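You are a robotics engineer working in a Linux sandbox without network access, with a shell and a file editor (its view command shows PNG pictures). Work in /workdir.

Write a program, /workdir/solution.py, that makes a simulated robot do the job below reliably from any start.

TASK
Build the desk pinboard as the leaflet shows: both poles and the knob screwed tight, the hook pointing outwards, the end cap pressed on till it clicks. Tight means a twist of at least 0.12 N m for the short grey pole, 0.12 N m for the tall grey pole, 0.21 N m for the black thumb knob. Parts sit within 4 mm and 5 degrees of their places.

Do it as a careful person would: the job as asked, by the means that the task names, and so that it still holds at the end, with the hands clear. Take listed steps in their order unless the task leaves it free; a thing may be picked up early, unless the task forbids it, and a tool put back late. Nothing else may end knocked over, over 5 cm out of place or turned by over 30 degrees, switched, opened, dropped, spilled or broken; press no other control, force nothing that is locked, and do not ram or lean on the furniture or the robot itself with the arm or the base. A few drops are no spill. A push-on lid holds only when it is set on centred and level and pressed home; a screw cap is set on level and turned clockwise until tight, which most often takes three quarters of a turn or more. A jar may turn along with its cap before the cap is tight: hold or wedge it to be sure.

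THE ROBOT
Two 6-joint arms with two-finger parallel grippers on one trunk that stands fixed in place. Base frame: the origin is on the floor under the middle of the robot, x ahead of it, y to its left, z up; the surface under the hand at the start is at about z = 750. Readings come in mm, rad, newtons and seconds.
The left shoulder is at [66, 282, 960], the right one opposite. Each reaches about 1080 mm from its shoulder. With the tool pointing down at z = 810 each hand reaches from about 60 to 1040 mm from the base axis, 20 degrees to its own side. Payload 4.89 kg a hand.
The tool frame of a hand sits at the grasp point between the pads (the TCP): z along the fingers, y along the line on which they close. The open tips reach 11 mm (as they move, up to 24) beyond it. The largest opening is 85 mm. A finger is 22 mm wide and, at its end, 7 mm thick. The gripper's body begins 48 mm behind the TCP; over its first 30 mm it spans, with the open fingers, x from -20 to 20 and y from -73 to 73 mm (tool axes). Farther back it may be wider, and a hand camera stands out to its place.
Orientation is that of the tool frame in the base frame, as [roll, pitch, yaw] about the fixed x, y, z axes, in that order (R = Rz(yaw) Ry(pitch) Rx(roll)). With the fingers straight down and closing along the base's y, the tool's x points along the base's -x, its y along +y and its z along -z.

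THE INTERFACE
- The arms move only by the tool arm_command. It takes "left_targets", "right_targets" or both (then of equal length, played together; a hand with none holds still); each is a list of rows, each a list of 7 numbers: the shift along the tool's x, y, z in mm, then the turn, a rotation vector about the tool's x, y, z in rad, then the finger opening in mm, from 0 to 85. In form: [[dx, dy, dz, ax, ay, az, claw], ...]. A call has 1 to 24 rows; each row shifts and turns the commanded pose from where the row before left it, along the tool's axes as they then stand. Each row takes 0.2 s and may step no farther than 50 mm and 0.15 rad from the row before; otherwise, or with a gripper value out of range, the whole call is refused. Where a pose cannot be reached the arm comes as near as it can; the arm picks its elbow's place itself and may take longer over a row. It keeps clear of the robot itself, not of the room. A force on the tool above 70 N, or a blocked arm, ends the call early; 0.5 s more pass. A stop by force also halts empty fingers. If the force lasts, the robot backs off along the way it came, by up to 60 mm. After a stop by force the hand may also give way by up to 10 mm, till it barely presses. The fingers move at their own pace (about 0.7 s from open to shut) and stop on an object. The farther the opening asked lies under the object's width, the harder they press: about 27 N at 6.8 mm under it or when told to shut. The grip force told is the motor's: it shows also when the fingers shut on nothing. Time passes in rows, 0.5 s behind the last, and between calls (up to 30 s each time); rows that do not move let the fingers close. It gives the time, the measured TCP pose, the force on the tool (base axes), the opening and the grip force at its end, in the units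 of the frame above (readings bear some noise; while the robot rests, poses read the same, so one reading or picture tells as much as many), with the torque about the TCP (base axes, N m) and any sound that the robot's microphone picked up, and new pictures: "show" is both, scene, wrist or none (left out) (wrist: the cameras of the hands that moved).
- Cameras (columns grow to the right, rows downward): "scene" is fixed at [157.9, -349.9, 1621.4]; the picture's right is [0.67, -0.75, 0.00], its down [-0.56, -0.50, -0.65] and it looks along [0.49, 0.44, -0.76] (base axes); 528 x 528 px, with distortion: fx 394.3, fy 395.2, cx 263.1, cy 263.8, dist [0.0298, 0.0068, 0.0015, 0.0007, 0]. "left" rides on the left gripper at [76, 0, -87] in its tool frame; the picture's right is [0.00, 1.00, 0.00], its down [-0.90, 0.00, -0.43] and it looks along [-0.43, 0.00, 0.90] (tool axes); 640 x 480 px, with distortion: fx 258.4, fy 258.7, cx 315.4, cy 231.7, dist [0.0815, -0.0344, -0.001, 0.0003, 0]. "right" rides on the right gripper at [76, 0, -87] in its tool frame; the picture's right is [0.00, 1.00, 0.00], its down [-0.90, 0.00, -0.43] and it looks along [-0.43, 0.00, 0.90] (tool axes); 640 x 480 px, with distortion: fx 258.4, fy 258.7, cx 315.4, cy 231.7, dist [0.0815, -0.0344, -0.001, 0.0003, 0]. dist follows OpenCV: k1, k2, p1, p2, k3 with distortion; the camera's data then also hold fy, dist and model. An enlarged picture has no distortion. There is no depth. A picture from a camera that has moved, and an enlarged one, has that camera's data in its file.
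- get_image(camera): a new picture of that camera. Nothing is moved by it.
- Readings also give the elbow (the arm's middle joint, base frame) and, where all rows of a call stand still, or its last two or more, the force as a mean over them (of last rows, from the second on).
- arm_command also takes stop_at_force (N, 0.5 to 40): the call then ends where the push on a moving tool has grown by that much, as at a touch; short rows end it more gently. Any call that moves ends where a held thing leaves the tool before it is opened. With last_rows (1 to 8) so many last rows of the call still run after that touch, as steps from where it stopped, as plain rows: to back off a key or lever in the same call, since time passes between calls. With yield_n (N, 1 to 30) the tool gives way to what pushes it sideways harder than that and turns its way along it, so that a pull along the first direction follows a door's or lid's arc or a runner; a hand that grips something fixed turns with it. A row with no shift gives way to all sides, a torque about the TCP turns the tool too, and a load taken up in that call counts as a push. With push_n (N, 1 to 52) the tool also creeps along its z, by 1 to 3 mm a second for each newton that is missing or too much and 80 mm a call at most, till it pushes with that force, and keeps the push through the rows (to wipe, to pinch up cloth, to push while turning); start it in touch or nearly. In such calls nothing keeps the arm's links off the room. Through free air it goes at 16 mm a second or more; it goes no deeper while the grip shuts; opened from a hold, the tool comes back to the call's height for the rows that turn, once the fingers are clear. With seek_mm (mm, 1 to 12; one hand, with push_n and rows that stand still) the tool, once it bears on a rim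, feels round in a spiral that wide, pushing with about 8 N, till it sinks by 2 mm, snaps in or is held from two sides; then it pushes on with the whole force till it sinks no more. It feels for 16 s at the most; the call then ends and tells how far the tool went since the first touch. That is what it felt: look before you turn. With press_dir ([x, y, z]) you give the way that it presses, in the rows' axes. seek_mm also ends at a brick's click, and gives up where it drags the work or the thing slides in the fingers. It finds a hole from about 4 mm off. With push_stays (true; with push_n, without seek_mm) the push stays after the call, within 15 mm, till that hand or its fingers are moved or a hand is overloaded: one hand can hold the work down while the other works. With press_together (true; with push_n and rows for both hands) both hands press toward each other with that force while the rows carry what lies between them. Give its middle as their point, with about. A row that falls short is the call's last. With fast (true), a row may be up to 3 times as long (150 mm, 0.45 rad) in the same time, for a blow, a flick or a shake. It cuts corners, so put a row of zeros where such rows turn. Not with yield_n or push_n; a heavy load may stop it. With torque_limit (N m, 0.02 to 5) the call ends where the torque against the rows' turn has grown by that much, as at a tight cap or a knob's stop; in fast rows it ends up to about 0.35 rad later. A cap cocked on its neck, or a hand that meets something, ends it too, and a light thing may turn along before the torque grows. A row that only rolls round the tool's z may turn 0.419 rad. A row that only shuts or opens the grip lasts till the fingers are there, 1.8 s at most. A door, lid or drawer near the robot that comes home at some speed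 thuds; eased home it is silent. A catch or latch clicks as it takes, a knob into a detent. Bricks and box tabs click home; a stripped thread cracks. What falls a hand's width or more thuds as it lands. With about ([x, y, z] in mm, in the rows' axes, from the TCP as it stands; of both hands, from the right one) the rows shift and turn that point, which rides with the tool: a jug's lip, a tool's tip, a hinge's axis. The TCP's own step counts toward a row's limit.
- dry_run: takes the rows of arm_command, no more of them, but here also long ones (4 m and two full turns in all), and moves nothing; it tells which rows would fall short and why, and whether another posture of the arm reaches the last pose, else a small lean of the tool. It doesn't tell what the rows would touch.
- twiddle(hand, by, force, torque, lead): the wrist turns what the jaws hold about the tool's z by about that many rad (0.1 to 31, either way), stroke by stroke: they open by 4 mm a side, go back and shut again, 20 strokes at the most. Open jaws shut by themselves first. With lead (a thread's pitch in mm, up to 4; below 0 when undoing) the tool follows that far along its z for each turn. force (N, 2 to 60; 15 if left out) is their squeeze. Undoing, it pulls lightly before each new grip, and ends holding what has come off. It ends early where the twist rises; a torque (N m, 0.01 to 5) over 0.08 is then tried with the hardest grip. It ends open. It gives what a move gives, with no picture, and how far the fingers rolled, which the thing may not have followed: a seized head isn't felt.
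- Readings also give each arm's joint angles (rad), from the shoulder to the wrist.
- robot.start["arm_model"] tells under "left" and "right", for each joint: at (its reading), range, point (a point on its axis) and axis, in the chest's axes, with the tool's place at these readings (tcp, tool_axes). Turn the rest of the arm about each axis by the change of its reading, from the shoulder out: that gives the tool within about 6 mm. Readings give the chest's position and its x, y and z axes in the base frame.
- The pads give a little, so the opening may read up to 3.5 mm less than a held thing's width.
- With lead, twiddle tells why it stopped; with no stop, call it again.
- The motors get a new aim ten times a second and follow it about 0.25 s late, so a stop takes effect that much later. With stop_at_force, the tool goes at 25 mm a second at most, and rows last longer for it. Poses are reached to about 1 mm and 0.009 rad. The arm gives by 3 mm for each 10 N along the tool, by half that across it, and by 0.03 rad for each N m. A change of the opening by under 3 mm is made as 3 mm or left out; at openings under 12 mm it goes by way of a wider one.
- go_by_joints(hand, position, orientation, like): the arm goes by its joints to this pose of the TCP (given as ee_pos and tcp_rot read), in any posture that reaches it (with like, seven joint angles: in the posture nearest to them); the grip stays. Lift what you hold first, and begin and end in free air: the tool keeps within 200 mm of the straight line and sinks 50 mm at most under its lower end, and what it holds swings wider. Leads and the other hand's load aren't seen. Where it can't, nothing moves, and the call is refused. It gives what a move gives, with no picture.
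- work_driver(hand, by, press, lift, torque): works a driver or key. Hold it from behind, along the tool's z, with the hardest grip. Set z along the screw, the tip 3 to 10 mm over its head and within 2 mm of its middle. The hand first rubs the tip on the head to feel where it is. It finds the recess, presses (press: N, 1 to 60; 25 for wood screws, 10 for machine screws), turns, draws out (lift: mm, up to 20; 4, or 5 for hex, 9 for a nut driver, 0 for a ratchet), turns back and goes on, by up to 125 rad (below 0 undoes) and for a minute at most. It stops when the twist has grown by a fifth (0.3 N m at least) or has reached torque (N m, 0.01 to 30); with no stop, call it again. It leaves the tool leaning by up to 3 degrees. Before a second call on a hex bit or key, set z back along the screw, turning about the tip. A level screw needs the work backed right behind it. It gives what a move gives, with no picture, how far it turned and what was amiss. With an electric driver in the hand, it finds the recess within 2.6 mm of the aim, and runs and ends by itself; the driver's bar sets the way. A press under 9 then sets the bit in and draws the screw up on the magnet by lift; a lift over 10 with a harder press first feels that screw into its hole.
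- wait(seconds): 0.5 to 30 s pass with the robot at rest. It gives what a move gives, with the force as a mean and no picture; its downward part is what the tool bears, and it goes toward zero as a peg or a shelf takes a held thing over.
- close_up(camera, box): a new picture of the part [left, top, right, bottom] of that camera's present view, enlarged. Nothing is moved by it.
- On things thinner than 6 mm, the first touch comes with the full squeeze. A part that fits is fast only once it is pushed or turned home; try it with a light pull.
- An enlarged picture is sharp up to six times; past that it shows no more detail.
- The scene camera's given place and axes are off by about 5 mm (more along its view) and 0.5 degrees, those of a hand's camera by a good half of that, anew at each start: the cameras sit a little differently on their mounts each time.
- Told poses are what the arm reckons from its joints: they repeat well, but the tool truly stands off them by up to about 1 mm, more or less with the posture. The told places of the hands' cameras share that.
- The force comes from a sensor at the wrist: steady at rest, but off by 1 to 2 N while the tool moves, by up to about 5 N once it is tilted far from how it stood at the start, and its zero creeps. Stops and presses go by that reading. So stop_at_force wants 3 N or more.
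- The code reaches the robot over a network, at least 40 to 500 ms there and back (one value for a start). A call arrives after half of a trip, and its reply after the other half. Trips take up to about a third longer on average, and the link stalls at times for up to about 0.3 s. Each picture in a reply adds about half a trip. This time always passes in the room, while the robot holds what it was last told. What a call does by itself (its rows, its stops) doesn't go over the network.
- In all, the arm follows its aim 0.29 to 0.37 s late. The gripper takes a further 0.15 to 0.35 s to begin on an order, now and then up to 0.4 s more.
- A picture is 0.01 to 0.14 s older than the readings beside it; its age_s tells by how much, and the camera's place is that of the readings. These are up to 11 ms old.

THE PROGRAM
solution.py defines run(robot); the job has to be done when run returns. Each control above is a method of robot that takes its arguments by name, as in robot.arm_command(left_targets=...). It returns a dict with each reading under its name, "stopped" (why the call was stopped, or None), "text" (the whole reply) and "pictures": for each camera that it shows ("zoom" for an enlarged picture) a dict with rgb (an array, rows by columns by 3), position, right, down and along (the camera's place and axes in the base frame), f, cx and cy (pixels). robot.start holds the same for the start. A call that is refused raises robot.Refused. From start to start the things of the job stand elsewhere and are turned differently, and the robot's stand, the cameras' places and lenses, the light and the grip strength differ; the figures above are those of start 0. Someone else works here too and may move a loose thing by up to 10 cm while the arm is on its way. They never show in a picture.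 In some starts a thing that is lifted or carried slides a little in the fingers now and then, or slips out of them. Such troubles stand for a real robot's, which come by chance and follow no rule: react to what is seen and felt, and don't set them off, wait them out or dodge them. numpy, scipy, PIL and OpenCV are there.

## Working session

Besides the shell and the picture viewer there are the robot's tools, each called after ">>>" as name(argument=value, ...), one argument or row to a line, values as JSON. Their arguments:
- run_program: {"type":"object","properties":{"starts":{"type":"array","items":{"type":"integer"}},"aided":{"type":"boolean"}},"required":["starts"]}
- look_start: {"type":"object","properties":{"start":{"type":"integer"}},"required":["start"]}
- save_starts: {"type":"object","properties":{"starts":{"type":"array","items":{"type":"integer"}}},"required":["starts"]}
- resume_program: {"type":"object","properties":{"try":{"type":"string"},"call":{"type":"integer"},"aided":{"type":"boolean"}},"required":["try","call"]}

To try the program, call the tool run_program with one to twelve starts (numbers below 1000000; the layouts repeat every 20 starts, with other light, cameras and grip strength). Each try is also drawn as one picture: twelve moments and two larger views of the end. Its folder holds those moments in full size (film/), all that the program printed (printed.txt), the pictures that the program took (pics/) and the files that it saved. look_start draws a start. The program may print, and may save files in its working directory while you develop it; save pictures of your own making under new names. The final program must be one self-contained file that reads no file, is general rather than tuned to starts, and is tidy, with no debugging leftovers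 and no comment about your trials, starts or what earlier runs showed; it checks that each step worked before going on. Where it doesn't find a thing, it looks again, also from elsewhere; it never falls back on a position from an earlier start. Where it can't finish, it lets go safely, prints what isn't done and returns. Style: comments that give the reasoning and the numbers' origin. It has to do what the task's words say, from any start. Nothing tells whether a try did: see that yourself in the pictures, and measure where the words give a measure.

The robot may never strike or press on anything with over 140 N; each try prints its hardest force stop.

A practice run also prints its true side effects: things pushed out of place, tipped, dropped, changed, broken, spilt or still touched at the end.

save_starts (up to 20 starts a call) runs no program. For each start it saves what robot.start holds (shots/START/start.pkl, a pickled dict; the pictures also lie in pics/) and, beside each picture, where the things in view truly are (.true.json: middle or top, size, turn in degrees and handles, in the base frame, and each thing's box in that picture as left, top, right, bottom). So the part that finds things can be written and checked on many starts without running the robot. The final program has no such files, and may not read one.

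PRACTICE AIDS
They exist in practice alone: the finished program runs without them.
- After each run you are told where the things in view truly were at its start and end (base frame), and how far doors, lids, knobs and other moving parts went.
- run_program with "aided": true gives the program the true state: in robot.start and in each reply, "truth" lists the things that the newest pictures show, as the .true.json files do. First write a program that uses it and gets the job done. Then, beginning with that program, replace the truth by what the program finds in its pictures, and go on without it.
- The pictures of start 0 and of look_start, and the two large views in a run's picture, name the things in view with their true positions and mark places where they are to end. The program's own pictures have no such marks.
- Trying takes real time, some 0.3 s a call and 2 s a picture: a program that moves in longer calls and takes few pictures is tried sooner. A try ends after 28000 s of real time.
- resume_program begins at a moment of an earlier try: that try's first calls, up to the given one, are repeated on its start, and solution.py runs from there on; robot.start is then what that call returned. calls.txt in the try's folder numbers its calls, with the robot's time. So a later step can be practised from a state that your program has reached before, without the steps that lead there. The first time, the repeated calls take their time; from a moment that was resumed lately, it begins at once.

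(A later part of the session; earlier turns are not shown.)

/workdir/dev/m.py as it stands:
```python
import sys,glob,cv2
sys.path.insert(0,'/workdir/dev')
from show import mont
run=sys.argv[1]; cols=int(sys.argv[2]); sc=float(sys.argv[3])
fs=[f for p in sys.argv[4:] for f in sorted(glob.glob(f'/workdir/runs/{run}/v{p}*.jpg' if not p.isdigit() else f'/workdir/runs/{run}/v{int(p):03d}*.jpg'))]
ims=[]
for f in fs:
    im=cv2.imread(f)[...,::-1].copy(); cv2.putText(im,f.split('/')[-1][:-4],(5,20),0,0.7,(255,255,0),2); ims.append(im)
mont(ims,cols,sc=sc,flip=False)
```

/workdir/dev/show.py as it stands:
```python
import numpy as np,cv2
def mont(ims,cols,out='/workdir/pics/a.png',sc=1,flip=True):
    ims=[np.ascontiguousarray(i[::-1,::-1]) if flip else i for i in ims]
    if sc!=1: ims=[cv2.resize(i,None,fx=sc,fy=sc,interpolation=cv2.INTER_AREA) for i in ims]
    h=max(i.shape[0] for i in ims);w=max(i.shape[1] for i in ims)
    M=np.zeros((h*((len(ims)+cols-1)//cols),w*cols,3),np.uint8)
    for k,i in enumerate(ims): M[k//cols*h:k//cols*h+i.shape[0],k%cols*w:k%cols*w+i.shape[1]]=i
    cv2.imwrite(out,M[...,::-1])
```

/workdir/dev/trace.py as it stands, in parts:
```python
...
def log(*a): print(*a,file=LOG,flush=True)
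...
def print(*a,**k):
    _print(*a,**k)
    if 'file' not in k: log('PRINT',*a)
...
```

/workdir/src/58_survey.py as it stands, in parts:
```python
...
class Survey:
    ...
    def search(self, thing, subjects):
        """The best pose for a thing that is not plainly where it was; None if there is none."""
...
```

View /workdir/pics/a.png

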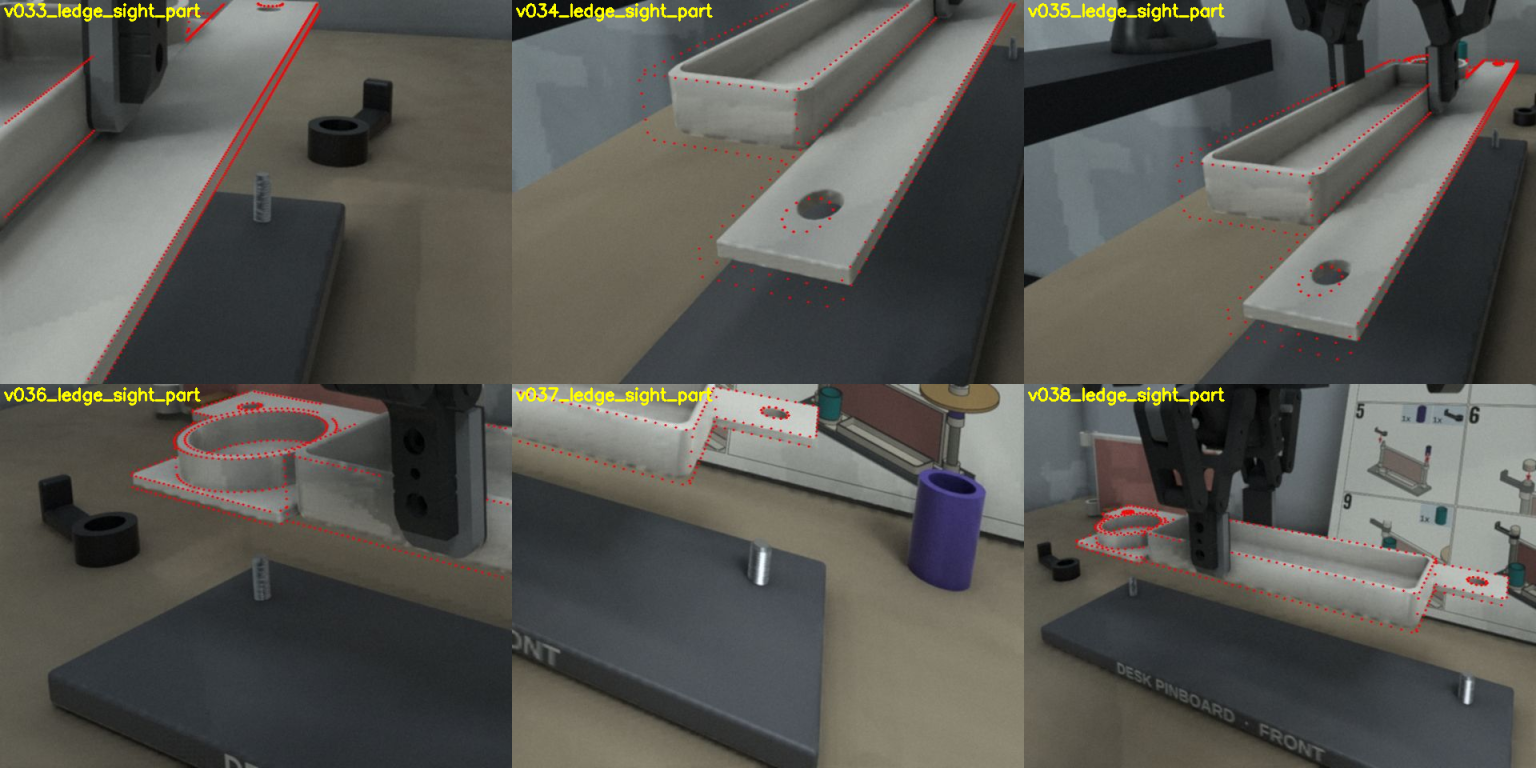

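```bash
cd /workdir; python - <<'EOF'
import re,glob,numpy as np
np.set_printoptions(precision=1,suppress=True)
rows=[]
for f in sorted(glob.glob('runs/03[24]_start*/log.txt')):
    R=[];E=[]
    for l in open(f):
        m=re.search(r'fit v(\d+) (\w+?)_(rough|exact)_board sup ([\d.]+) n(\d+) shift \[(.*?)\] r\[(.*?)\]',l)
        if m: (R if m[3]=='rough' else E).append((m[1],m[2],float(m[4]),np.array(m[6].split(),float),np.array(m[7].split(),float)))
        if 'SIGHT' in l or 'INSPECT' in l:
            if len(R)>=2: rows.append((f.split('/')[1],R[-2][0],R[-1][1],R[-2][3]+E[-2][3]-R[-1][3]-E[-1][3],R[-2][4]-R[-1][4],R[-2][3],R[-1][3],R[-2][2],R[-1][2]))
            R=[];E=[]
d=np.array([r[3] for r in rows]); n=np.linalg.norm(d,axis=1); print(len(n),'pct',np.percentile(n,[50,75,90,95,99]),np.percentile(abs(d),[50,90,99],axis=0), np.percentile(abs(np.array([r[4] for r in rows])),[50,90,99],axis=0))
seen=set()
for r in sorted(rows,key=lambda r:-np.linalg.norm(r[3]))[:40]:
    if (r[0],r[2]) not in seen: seen.add((r[0],r[2])); print(*r)
EOF
python dev/m.py 034_start65 3 0.8 27 28 29
```

```text
265 pct [1.8 3.  4.3 5.4 8.5] [[0.8 1.1 0.8]
 [2.1 3.3 2.7]
 [3.  7.5 3.3]] [[0.2 0.1 0.2]
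 [0.6 0.5 0.6]
 [0.9 0.7 0.8]]
034_start65 75 ledge [ 2.9 -8.5  2.7] [ 0.   0.1 -0.3] [ 4.3 -6.6  2.8] [1.4 1.7 0.2] 0.75 0.82
032_start4 224 panel [ 1.3  4.7 -3.1] [-0.2 -0.1 -0.3] [ 0.8  6.3 -1.4] [-0.4  1.7  1.5] 0.79 0.72
032_start10 181 shelf [-1.3 -2.9 -4.4] [-0.3 -0.2  0. ] [-0.9 -0.1  0.2] [0.1 2.7 4.2] 0.78 0.72
032_start0 113 panel [ 0.6 -4.6  2.8] [0.3 0.2 0.1] [0.3 0.1 0.7] [-0.2  4.2 -1.8] 0.78 0.83
032_start0 15 ledge [ 1.3 -3.6  3.7] [-0.1  0.4  0.1] [0.8 0.8 0.3] [-0.5  4.3 -3.4] 0.86 0.75
034_start60 27 ledge [-1.9  3.7 -2.7] [ 0.2  0.  -0.4] [-0.3  4.4 -2.9] [ 1.6  0.8 -0.2] 0.83 0.87
032_start4 153 ledge [-2.   2.2 -3.3] [ 0.6 -0.1  0.1] [ 1.7  2.  -0.3] [ 3.7 -0.1  2.9] 0.85 0.83
032_start7 321 tallpole [0.  3.6 2.4] [ 0.3 -0.2 -0.2] [-0.7  2.   0.7] [-0.8  0.4 -0.1] 0.88 0.8
034_start60 105 panel [ 1.  -3.7  1.9] [0.1 0.1 0. ] [ 1.4  0.1 -0.1] [ 0.4  3.5 -1.9] 0.77 0.86
032_start4 178 shortpole [ 3.3 -2.6 -0.6] [ 0.   0.1 -0.6] [ 4.3  2.5 -1.1] [ 1.4  4.4 -0.2] 0.77 0.9
032_start5 77 panel [-0.9  2.8 -2.5] [-0.3  0.4  0. ] [ 0.2  1.8 -2.5] [ 1.1 -0.4 -0.3] 0.87 0.75
034_start63 59 tallpole [-0.3 -3.8  0.1] [ 0.   0.2 -0.3] [ 0.  -3.6  0.4] [ 0.4 -0.5  0.1] 0.86 0.7
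```

View /workdir/pics/a.png

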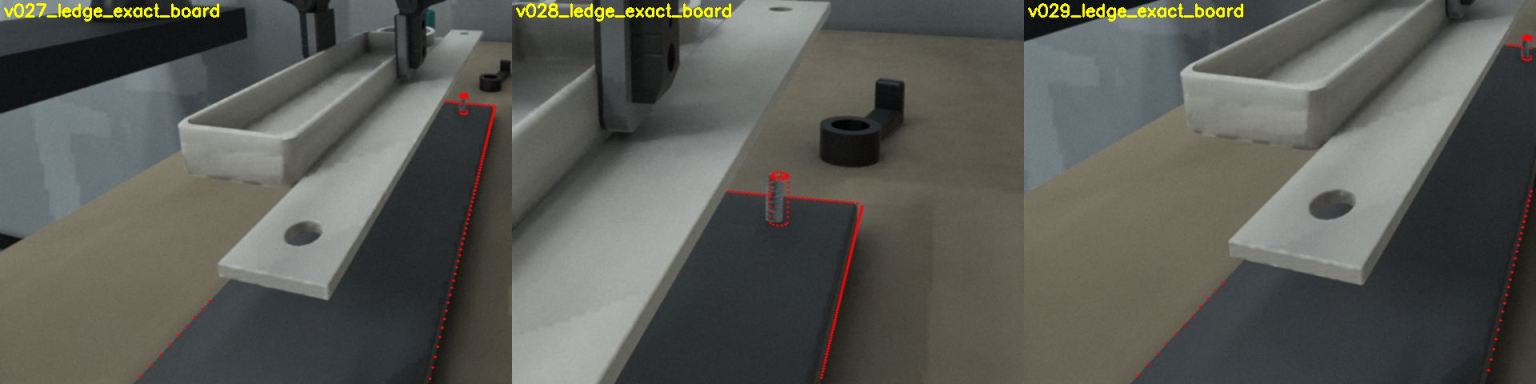

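```bash
cd /workdir && wc -l src/*.py dev/*.py && cat build.sh && cat src/10_geometry.py src/20_parts.py src/25_kit.py
```

```text
   230 src/10_geometry.py
    78 src/20_parts.py
   181 src/25_kit.py
   250 src/30_fit.py
   197 src/40_arm.py
   212 src/45_scan.py
   128 src/50_plan.py
   174 src/55_desk.py
   207 src/58_survey.py
    80 src/62_witness.py
   119 src/65_fork.py
   467 src/70_build.py
     2 dev/_state.py
    45 dev/aid.py
    24 dev/aidlib.py
    61 dev/base.py
    38 dev/col.py
    26 dev/col2.py
    19 dev/d1.py
    28 dev/d2.py
    50 dev/dims.py
    35 dev/drop.py
    59 dev/e1.py
    12 dev/e10.py
    13 dev/e2.py
    13 dev/e3.py
    28 dev/e4.py
    32 dev/e5.py
    26 dev/e6.py
    30 dev/e7.py
    41 dev/e8.py
    36 dev/e9.py
     5 dev/ed.py
    35 dev/exp.py
    11 dev/kn.py
     4 dev/kn2.py
    14 dev/ld.py
    11 dev/lib.py
     9 dev/m.py
     7 dev/mem.py
     5 dev/mkres.py
    14 dev/mont.py
     6 dev/prof.py
    13 dev/rect.py
    28 dev/res.py
    23 dev/s1.py
    12 dev/sc.py
    20 dev/sc10.py
     8 dev/sc11.py
    18 dev/sc12.py
    11 dev/sc2.py
    19 dev/sc3.py
     7 dev/sc4.py
    19 dev/sc5.py
     6 dev/sc6.py
    29 dev/sc7.py
     5 dev/sc8.py
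    26 dev/sc9.py
    46 dev/scatter.py
    18 dev/sd.py
     8 dev/show.py
    31 dev/sv.py
    10 dev/t1.py
    29 dev/t10.py
    23 dev/t11.py
    13 dev/t12.py
    10 dev/t13.py
    52 dev/t14.py
    31 dev/t15.py
    12 dev/t2.py
    12 dev/t3.py
    37 dev/t4.py
    13 dev/t5.py
    18 dev/t6.py
    21 dev/t7.py
    14 dev/t8.py
    16 dev/t9.py
   110 dev/trace.py
    14 dev/undef.py
  3844 total
#!/bin/sh
# usage: build.sh [extra files]; concatenates the sources (and extras) into solution.py
cd /workdir; cat src/*.py "$@" > solution.py; python3 -c "import ast;ast.parse(open('solution.py').read())"
import math
from collections import namedtuple
from contextlib import suppress
from copy import copy
from functools import lru_cache, partial
from itertools import combinations, islice, product

import cv2
import numpy as np
from scipy.ndimage import uniform_filter
from scipy.spatial.distance import cdist
from scipy.spatial.transform import Rotation

# ======================================================================================
# Frames. Lengths are in mm, angles in rad; a pose is a 4 x 4 matrix.
# ======================================================================================

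UP = np.array([0.0, 0.0, 1.0])
DOWN = np.diag([-1.0, 1.0, -1.0])   # tool: fingers down, camera on the robot's side
TABLE = 750.0                       # height of the desk top, from the task


def turn(x=0.0, y=0.0, z=0.0):
    """The rotation matrix of the rotation vector (x, y, z)."""
    return cv2.Rodrigues(np.array([x, y, z], float))[0]


def frame(place=(0, 0, 0), axes=None):
    pose = np.eye(4)
    pose[:3, 3] = place
    if axes is not None:
        pose[:3, :3] = axes
    return pose


inverse = np.linalg.inv


def apply(pose, points):
    return np.asarray(points, float) @ pose[:3, :3].T + pose[:3, 3]


def shifted(pose, by):
    return frame(by) @ pose


def raised(pose, by):
    return shifted(pose, by * UP)


def twist(step):
    """The pose that shifts by step[:3] and turns by step[3:]."""
    return frame(step[:3], turn(*step[3:]))


def rotvec(axes):
    return Rotation.from_matrix(axes).as_rotvec()


def heading(pose):
    return math.atan2(pose[1, 0], pose[0, 0])


def unit(vector):
    return vector / np.linalg.norm(vector, axis=-1, keepdims=True)


def wrap(angle):
    return (angle + math.pi) % (2 * math.pi) - math.pi


# ======================================================================================
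# Solids: every thing is a few boxes and upright tubes in a frame of its own.
# ======================================================================================

class Box:
    def __init__(self, xs, ys, zs, colour=None, edges=True):
        self.low, self.high = np.sort(np.array([xs, ys, zs], float), axis=1).T
        self.colour, self.edges = colour, edges

    def distance(self, points):
        """Signed distance of the points from the solid."""
        over = np.maximum(self.low - points, points - self.high)
        return np.linalg.norm(np.maximum(over, 0), axis=-1) + np.minimum(over.max(-1), 0)

    def blocks(self, points, rays):
        """Whether the solid lies on the way from each point to point + ray."""
        rays = np.where(np.abs(rays) < 1e-9, 1e-9, rays)
        a, b = (self.low - points) / rays, (self.high - points) / rays
        return np.maximum(np.minimum(a, b).max(-1), 0) < np.minimum(np.maximum(a, b).min(-1), 1)

    def outline(self, eye, step):
        """Points on the edges that may show in a picture, each with the edge's direction."""
        for axis in range(3):
            i, j = (axis + 1) % 3, (axis + 2) % 3
            for a in (self.low[i], self.high[i]):
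                for b in (self.low[j], self.high[j]):
                    start, end = self.low.copy(), self.high.copy()
                    start[i] = end[i] = a
                    start[j] = end[j] = b
                    yield line_points(start, end, step)

    def skin(self, step):
        """Points all over the surface, about step apart."""
        ticks = (np.linspace(a, b, math.ceil((b - a) / step) + 1) for a, b in zip(self.low, self.high))
        points = np.array(list(product(*ticks)))
        return points[self.distance(points) > -1e-6]


class Tube:
    def __init__(self, radius, zs, colour=None, bore=0.0, at=(0, 0), edges=True):
        self.low = np.array([*np.subtract(at, radius), zs[0]], float)
        self.high = np.array([*np.add(at, radius), zs[1]], float)
        self.radius, self.bore, self.colour, self.edges = radius, bore, colour, edges

    @property
    def at(self):
        return self.low[:2] + self.radius

    def distance(self, points):
        r = np.linalg.norm(points[..., :2] - self.at, axis=-1)
        across = np.maximum(r - self.radius, self.bore - r) if self.bore else r - self.radius
        along = np.maximum(self.low[2] - points[..., 2], points[..., 2] - self.high[2])
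        return (np.hypot(np.maximum(across, 0), np.maximum(along, 0))
                + np.minimum(np.maximum(across, along), 0))

    def blocks(self, points, rays):
        start, way = points[:, :2] - self.at, rays[:, :2]
        square = (way ** 2).sum(-1) + 1e-12
        nearest = -(start * way).sum(-1) / square
        miss = (start ** 2).sum(-1) - nearest ** 2 * square
        half, half_bore = (np.sqrt(np.maximum(r * r - miss, 0) / square)
                           for r in (self.radius, self.bore))
        rise = np.where(np.abs(rays[:, 2]) < 1e-9, 1e-9, rays[:, 2])
        a, b = (self.low[2] - points[:, 2]) / rise, (self.high[2] - points[:, 2]) / rise
        first = np.maximum(np.maximum(np.minimum(a, b), nearest - half), 0)
        last = np.minimum(np.minimum(np.maximum(a, b), nearest + half), 1)
        through_bore = (first >= nearest - half_bore) & (last <= nearest + half_bore)
        return (first < last) & ~through_bore

    def outline(self, eye, step):
        for radius in filter(None, (self.radius, self.bore)):
            count = max(12, int(2 * math.pi * radius / step))
            angle = np.arange(count) * 2 * math.pi / count
            out = np.c_[np.cos(angle), np.sin(angle), np.zeros(count)]
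            for z in (self.low[2], self.high[2]):
                yield out * radius + [*self.at, z], np.cross(UP, out)
        to_eye = eye[:2] - self.at
        if np.linalg.norm(to_eye) > 1.5 * self.radius:
            for side in (-1, 1):
                angle = (math.atan2(to_eye[1], to_eye[0])
                         + side * math.acos(self.radius / np.linalg.norm(to_eye)))
                x, y = self.at + self.radius * np.array([math.cos(angle), math.sin(angle)])
                yield line_points(np.array([x, y, self.low[2]]),
                                  np.array([x, y, self.high[2]]), step)

    def skin(self, step):
        angles = np.linspace(0, 2 * math.pi, max(8, int(2 * math.pi * self.radius / step)), False)
        levels = np.linspace(self.low[2], self.high[2], math.ceil((self.high - self.low)[2] / step) + 1)
        return np.array([[*(self.at + self.radius * np.array([math.cos(a), math.sin(a)])), z]
                         for a, z in product(angles, levels)])


class Balls:
    """A chain of balls, for an arm's links."""

    def __init__(self, centres, radii):
        self.centres, self.radii = centres, radii
        self.low, self.high = (centres - radii[:, None]).min(0), (centres + radii[:, None]).max(0)

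    def distance(self, points):
        return (cdist(points, self.centres) - self.radii).min(1)

    def blocks(self, points, rays):
        to_centres = self.centres - points[:, None]
        shares = np.clip(np.einsum("ijk,ik->ij", to_centres, rays) / (rays ** 2).sum(1)[:, None], 0, 1)
        return (np.linalg.norm(to_centres - shares[..., None] * rays[:, None], axis=2) < self.radii).any(1)


def line_points(start, end, step):
    """Points along a line, none within 2 mm of its ends, where corners are rounded."""
    length = np.linalg.norm(end - start)
    along = np.linspace(2, length - 2, int(max(length - 4, 0) / step))
    way = (end - start) / max(length, 1e-9)
    return start + along[:, None] * way, np.tile(way, (len(along), 1))


def moved(solid, by):
    solid = copy(solid)
    solid.low, solid.high = solid.low + by, solid.high + by
    return solid


def hull(solids):
    """The box round all the solids."""
    return Box(*zip(np.min([s.low for s in solids], 0), np.max([s.high for s in solids], 0)))


def cube(middle, reach):
    """The corners of a cube."""
    return middle + reach * np.array(list(product((-1, 1), repeat=3)))


def skin(solids, step):
    return np.vstack([solid.skin(step) for solid in solids])


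def gaps(points, radii, bodies, within):
    """The room between balls at the points and each body, a (pose, solids) pair, near them."""
    result = [within]
    for pose, solids in bodies:
        local = apply(inverse(pose), points)
        near = hull(solids).distance(local) - radii < within
        if near.any():
            result.append(min((solid.distance(local[near]) - radii[near]).min() for solid in solids))
    return np.minimum(result, within)


def hidden(points, eye, bodies):
    """Which points one of the bodies hides from the eye."""
    rays = eye - points
    points = points + 0.4 * unit(rays)   # off the surface that they lie on
    result = np.zeros(len(points), bool)
    for pose, solids in bodies:
        local, local_rays = apply(inverse(pose), points), rays @ pose[:3, :3]
        if len(solids) == 1 or hull(solids).blocks(local, local_rays).any():
            for solid in solids:
                result |= solid.blocks(local, local_rays)
    return result


# ======================================================================================
# The kit, as measured in calibrated close-ups. The base's frame is the pinboard's: its
# origin lies on the desk midway between the studs, x runs from the short pole to the tall
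# one and y to the back. The other parts have their origin under their holes.
# ======================================================================================

STUD = 135.0   # half the distance between the studs


def stud(x, foot, top):
    """An M6 stud with its chamfered end."""
    return [Tube(3, (foot, top - 0.6), at=(x, 0)), Tube(2.4, (top - 0.01, top), at=(x, 0))]


def pole(length):
    """A pole of 16 mm, chamfered to 11 mm at its top, with the threaded hole in its foot."""
    return [Tube(8, (0, length - 3), "grey"), Tube(5.5, (length - 0.01, length)), Tube(3.3, (0, 0.01))]


# Only the base's upper edges count: the lower ones drown in its shadow.
BASE = [Box((-159.7, 159.7), (-73, 26.4), (0, 13.6), "slate", edges=False),
        Box((-159.7, 159.7), (-73, 26.4), (13.59, 13.6)),
        *stud(-STUD, 14, 31), *stud(STUD, 14, 31)]
LEDGE = [Box((-150, 150), (-14.9, 14.9), (0, 3.9), "cream"),
         Tube(4, (3.99, 4), at=(-STUD, 0)), Tube(5, (3.99, 4), at=(STUD, 0)),
         Box((-116, -55), (-67.2, -14.9), (0, 3.9), "cream"),
         Tube(24, (4, 14), "cream", bore=21, at=(-88, -41)),
         Box((-54.8, 114.8), (-62.9, -15.3), (0, 19.6), "cream")]
SHORT_POLE = pole(145)
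TALL_POLE = pole(187.5) + stud(0, 187.5, 201.5)
PANEL = [Box((-119, 119), (-6, 6), (0, 119.5), "cream", edges=False),   # its edges are rounded
         Box((-114.6, 114.6), (-6.05, 6.05), (6, 113.8), "pink"),
         *(Tube(12.5, zs, "cream", bore=8.6, at=(x, 0))
           for x in (-STUD, STUD) for zs in ((0, 18), (102, 120)))]
SPACER = [Tube(12, (0, 45.2), "purple", bore=8.6)]
HOOK = [Tube(13.5, (0, 15), "black", bore=8.6),
        Box((-59.7, -12), (-6.3, 6.3), (0.5, 7.1), "black"),
        Box((-59.7, -53.8), (-6.3, 6.3), (7.1, 21.1), "black")]
CAP = [Tube(11.9, (0, 16.8), "cream", bore=8.2), Tube(8.8, (12, 19.5), "cream", edges=False)]
SHELF = [Tube(60, (0, 8), "wood", bore=8.6), Tube(15, (8, 23), "cream", bore=8.6)]
KNOB = [Tube(15.7, (6.2, 18.2), "black"), Tube(11, (0, 6.2), "black"),
        Tube(9, (18.2, 20.5), "black", edges=False)]
CUP = [Tube(20, (2, 62), "teal", bore=17), Tube(17, (0, 3), "teal", edges=False)]


# What else stands on the desk. The leaflet is a board that leans back by 0.31 rad on a foot.
POLE_BLOCK = [Box((-60, 60), (-30, 30), (0, 36), "wood")]
PANEL_REST = [Box((-76, 76), (-28, 28), (0, 28), "wood")]
LEAFLET = [Box((-210, 210), (0, 0.01), (0, 305)), Box((-210, 210), (0, 4), (0, 200), "cream", edges=False),
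           Box((-210, 210), (4, 130), (0, 45), edges=False)]
WIPER = [Box((-52, 52), (-22, 22), (0, 21), "blue")]
CARDS = [Box((-38, 38), (-25, 25), (0, 20), "yellow")]


def tip_reach(opening):
    """How far the finger tips stand beyond the TCP: 24 mm when shut, 11 mm when open.

    The fingers swing on links of 57 mm, which stand straight at an opening of 12 mm.
    """
    return 24.2 - 57 + math.sqrt(57 ** 2 - (opening / 2 - 6) ** 2)


def gripper(opening):
    """The gripper's solids in the tool's frame, as the other hand's camera shows them."""
    half, tip = opening / 2, tip_reach(opening)
    solids = [Tube(39, (-190, -98)), Box((-20, 20), (-42, 42), (-100, -48)),
              Box((-56, -30), (-19, 19), (-122, -80))]
    for side in (-1, 1):
        solids += [Box((-11, 11), (side * half, side * (half + 7.5)), (tip - 38, tip)),
                   Box((-11, 11), (side * half, side * (half + 14)), (tip - 38, tip - 8)),
                   Box((-14, 14), (side * half, side * (half + 30)), (tip - 54, tip - 40)),
                   Box((-20, 20), (side * min(half, 0.55 * half + 3), side * (0.45 * half + 54)),
                       (-98, tip - 50))]
    return solids


CAMERA_HOUSING = Box((38, 98), (-14, 14), (-125, -82))


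UPRIGHT = np.eye(4)
IN_HOLDER = frame((0, 0, 6))   # the block and the rest carry poles and panel 6 mm over the desk
ALL_ROUND = np.radians(range(0, 360, 10))
POLES = (SHORT_POLE, TALL_POLE)


class Thing:
    """Something on the desk; its pose is None till it has been found.

    rests: the ways in which it is set out on the desk. yaws: how it may be turned then.
    """

    def __init__(self, name, solids, spins=1, rests=(UPRIGHT,), yaws=ALL_ROUND):
        self.name, self.solids, self.rests, self.yaws, self.pose = name, solids, rests, yaws, None
        self.astray = False   # whether it may have fallen, and lie anyhow
        self.hull = hull(solids)
        self.middle, self.size = (self.hull.low + self.hull.high) / 2, self.hull.high - self.hull.low
        # The turns about its z that leave it looking the same.
        self.spins = [frame(axes=turn(z=2 * math.pi * k / spins)) for k in range(spins)]
        self.round = spins > 2

    @property
    def body(self):
        return self.pose, self.solids

    def bulk(self):
        return self.size[0] * self.size[1], self.size[2]

    def yaw_shows(self, pose):
        return not self.round or abs(pose[2, 2]) < 0.9

    def centred(self, place, axes):
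        """Its pose with its middle at this place."""
        return frame(place - axes @ self.middle, axes)

    def lowest(self, pose):
        return apply(pose, skin(self.solids, 4))[:, 2].min()

    def reversed(self, pose):
        """The pose after half a turn about the upright through its middle."""
        return self.centred(apply(pose, self.middle), turn(z=math.pi) @ pose[:3, :3])

    def upended(self, pose):
        """The pose with its top and its foot swapped."""
        return pose @ self.centred(self.middle, turn(x=math.pi))


def bystanders():
    """What stands on the desk beside the kit. Leaflets are set up to be read from the front."""
    leaflets = [Thing("leaflet", LEAFLET, 1, [frame(axes=turn(x=-0.31))], np.radians(range(-120, -59, 5)))
                for _ in range(2)]
    return leaflets + [Thing("wiper", WIPER, 2), Thing("cards", CARDS, 2)]


# A way to hold a part: the pads close on `width` mm, about the upright line through (x, y),
# with their ends no lower than `floor`. At heading 0 they close along the part's y.
Hold = namedtuple("Hold", "x y floor width heading")

# Where a part meets the end of a pole or stud: the point of the part that has to be lined
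# up, and how high over its place the part is then.
Gate = namedtuple("Gate", "point height")


class Part(Thing):
    """place: its origin on the pinboard. twist: what the task calls tight, in N m.
    proud: how high over its place it may come to rest before it is screwed or pressed home.
    sight: how high over its first gate it waits, so that the rim under it stays in view.
    mouth: the height and the radius of a hole that tells its two ends apart."""

    def __init__(self, name, solids, place, gates, holds, spins=24, twist=0.0, proud=0.0, sight=25.0, mouth=None):
        super().__init__(name, solids, spins)
        self.place, self.holds, self.twist, self.proud, self.mouth = frame(place), holds, twist, proud, mouth
        self.gates = gates if isinstance(gates, list) else [Gate((0, 0, 0), gates)]
        self.over = self.gates[0].height + sight
        self.fits = self.spins if self.round else self.spins[:1]
        if solids in POLES + (PANEL,):
            self.rests = [] if self.round else [IN_HOLDER]   # the poles are looked for in their block
        if solids in (SPACER, PANEL):   # their ends are alike
            self.spins = self.spins + [self.upended(spin) for spin in self.spins]
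        # How it may be tipped after a fall. The knob also rests on both its rims, at 0.9 rad.
        self.tips = ([turn(y=angle) for angle in (0, math.pi / 2, math.pi, 0.9)] if self.round
                     else [turn(x=k * math.pi / 2) for k in range(4)])

    def fallen(self):
        return self.pose[2, 2] < 0.9

    def fitting(self, pose):
        """This pose, and all that would do as well."""
        return [pose @ spin for spin in self.fits]

    def wide(self, width):
        """The opening with which the fingers come down round it; where it fell, room may be scarce."""
        return min(width + (12 if self.astray else 22), 85)

    def rims(self, goal):
        """The middles of the rims that the part first goes over, when its place is the goal."""
        gate = self.gates[0]
        points = [(-STUD, 0, 0), (STUD, 0, 0)] if self.solids is LEDGE else [gate.point]
        return apply(raised(goal, gate.height), points)

    def lookalikes(self, pose):
        """The poses that look much like this one from afar."""
        if self.solids in POLES:
            return [end @ frame(along * UP) for end in (pose, self.upended(pose)) for along in (0, -20, 20)]
        if self.solids in (LEDGE, PANEL):   # a slender part shows how it runs
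            turns = [pose[:3, :3] @ turn(z=end) @ tip for end in (0, math.pi) for tip in self.tips]
        else:
            turns = [turn(z=yaw) @ tip for tip in self.tips for yaw in ALL_ROUND[::3 if self.yaw_shows(tip) else 36]]
        return [self.centred(apply(pose, self.middle), axes) for axes in turns]

    def pinches(self):
        """The lines along which the pads can close on the fallen part: a point, a direction, the width."""
        axes, length = self.pose[:3, :3], self.size[2]
        if self.solids is HOOK:
            return zip([(-23.1, 0, 7.5), (0, 0, 7.5), (0, 0, 7.5)], axes.T, (73.2, 27, 15))
        if not self.round or self.solids is SHELF:
            return []
        across = np.cross(UP, axes[:, 2]) + 0.01 * axes[:, 1]
        heights = [0.57 * length] + [share * length for share in (0.2, 0.38, 0.8) if length > 40]
        lines = [((0, 0, height), unit(across), self.holds[0].width) for height in heights]
        return lines + [(self.middle, axes[:, 2], length)] * int(length < 70)

    def grips(self):
        """(cost, width, the tool's pose in the part's frame) for all ways to grip the part as it lies.

        A part that is to be screwed is best held along its axis, since it needs no new grip then.
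        A fallen one can be stood up by a hand that leans one way as it takes it, and then the other way.
        """
        if not self.fallen():
            for hold, lean in product(self.holds, LEANS):
                yield abs(lean) * (3 if self.twist else 1), hold.width, grip_pose(hold, lean)
            return
        ground = max(self.lowest(self.pose), TABLE) + 1.5
        for point, way, width in self.pinches():
            x, y, z = apply(self.pose, point)
            for floor, side, lean in product({max(ground, z - 12), max(ground, z - 6)}, (-1, 1), LEANS):
                if abs(way[2]) < 0.3:
                    hold = Hold(x, y, floor, width, math.atan2(way[1], way[0]) + side * math.pi / 2)
                    # Deep in the pads and just over its middle, a part is held most safely.
                    price = (floor - ground) / 30 + abs(point[2] / self.size[2] - 0.57)
                    yield price, width, inverse(self.pose) @ grip_pose(hold, lean)


LEANS = np.radians([0, 10, -10, 20, -20, 30, -30, 40, -40, 50, -50])


def kit():
    """The parts in the leaflet's order."""
    half, quarter = math.pi, math.pi / 2
    hook_holds = [Hold(0, 0, 2.5, 27, side + off) for side in (0, half) for off in (0, -0.35, 0.35)]
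    hook_holds += [Hold(-23.1, 0, 2.5, 73.2, side) for side in (quarter, -quarter)]
    rings = [Gate((STUD, 0, 0), 187.5), Gate((-STUD, 0, 0), 145),
             Gate((STUD, 0, 102), 85.5), Gate((-STUD, 0, 102), 43)]
    return [
        # The ledge's holes have 1 and 2 mm of play, so it is lined up at a third of the way between them.
        Part("ledge", LEDGE, (0, 0, 14), [Gate((-STUD / 3, 0, 0), 17)],
             [Hold(0, -39, 6, 48, 0), Hold(30, -39, 6, 48, half)], 1, sight=55),
        Part("short pole", SHORT_POLE, (-STUD, 0, 18), 13, [Hold(0, 0, 115, 16, 0)], twist=0.12, proud=7,
             mouth=(0, 3.3)),
        Part("tall pole", TALL_POLE, (STUD, 0, 18), 13, [Hold(0, 0, 158, 16, 0)], twist=0.12, proud=7),
        Part("panel", PANEL, (0, 0, 18), rings, [Hold(-30, 0, 88, 12, side) for side in (0, half)], 2),
        Part("spacer", SPACER, (STUD, 0, 138), 67.5, [Hold(0, 0, 20, 24, 0)]),
        Part("hook", HOOK, (-STUD, 0, 138), 25, hook_holds, 1),
        Part("end cap", CAP, (-STUD, 0, 154), 9, [Hold(0, 0, 3, 24, 0)], proud=5, mouth=(0, 8.2)),
        Part("shelf", SHELF, (STUD, 0, 183), 22.5, [Hold(0, 0, 10, 30, 0)]),
        Part("knob", KNOB, (STUD, 0, 206), 13.5, [Hold(0, 0, 4, 31, 0)], twist=0.21, proud=7),
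        Part("cup", CUP, (-88, -41, 18), 10, [Hold(0, 0, 34, 40, 0)], mouth=(62, 17)),
    ]


def grip_pose(hold, lean):
    """The tool's pose in the part's frame; it leans about the line on which the pads close."""
    axes = turn(z=hold.heading) @ DOWN @ turn(y=lean)
    tip = tip_reach(hold.width)
    # A leaning pad is shifted toward its low corner, so that it still covers a low part.
    on_line = np.array([-8 * math.sin(lean), 0, tip - 6])
    low_corner = np.array([-11 * np.sign(math.sin(lean)), 0, tip])
    return frame((*(np.array([hold.x, hold.y]) - (axes @ on_line)[:2]),
                  hold.floor - (axes @ low_corner)[2]), axes)
```

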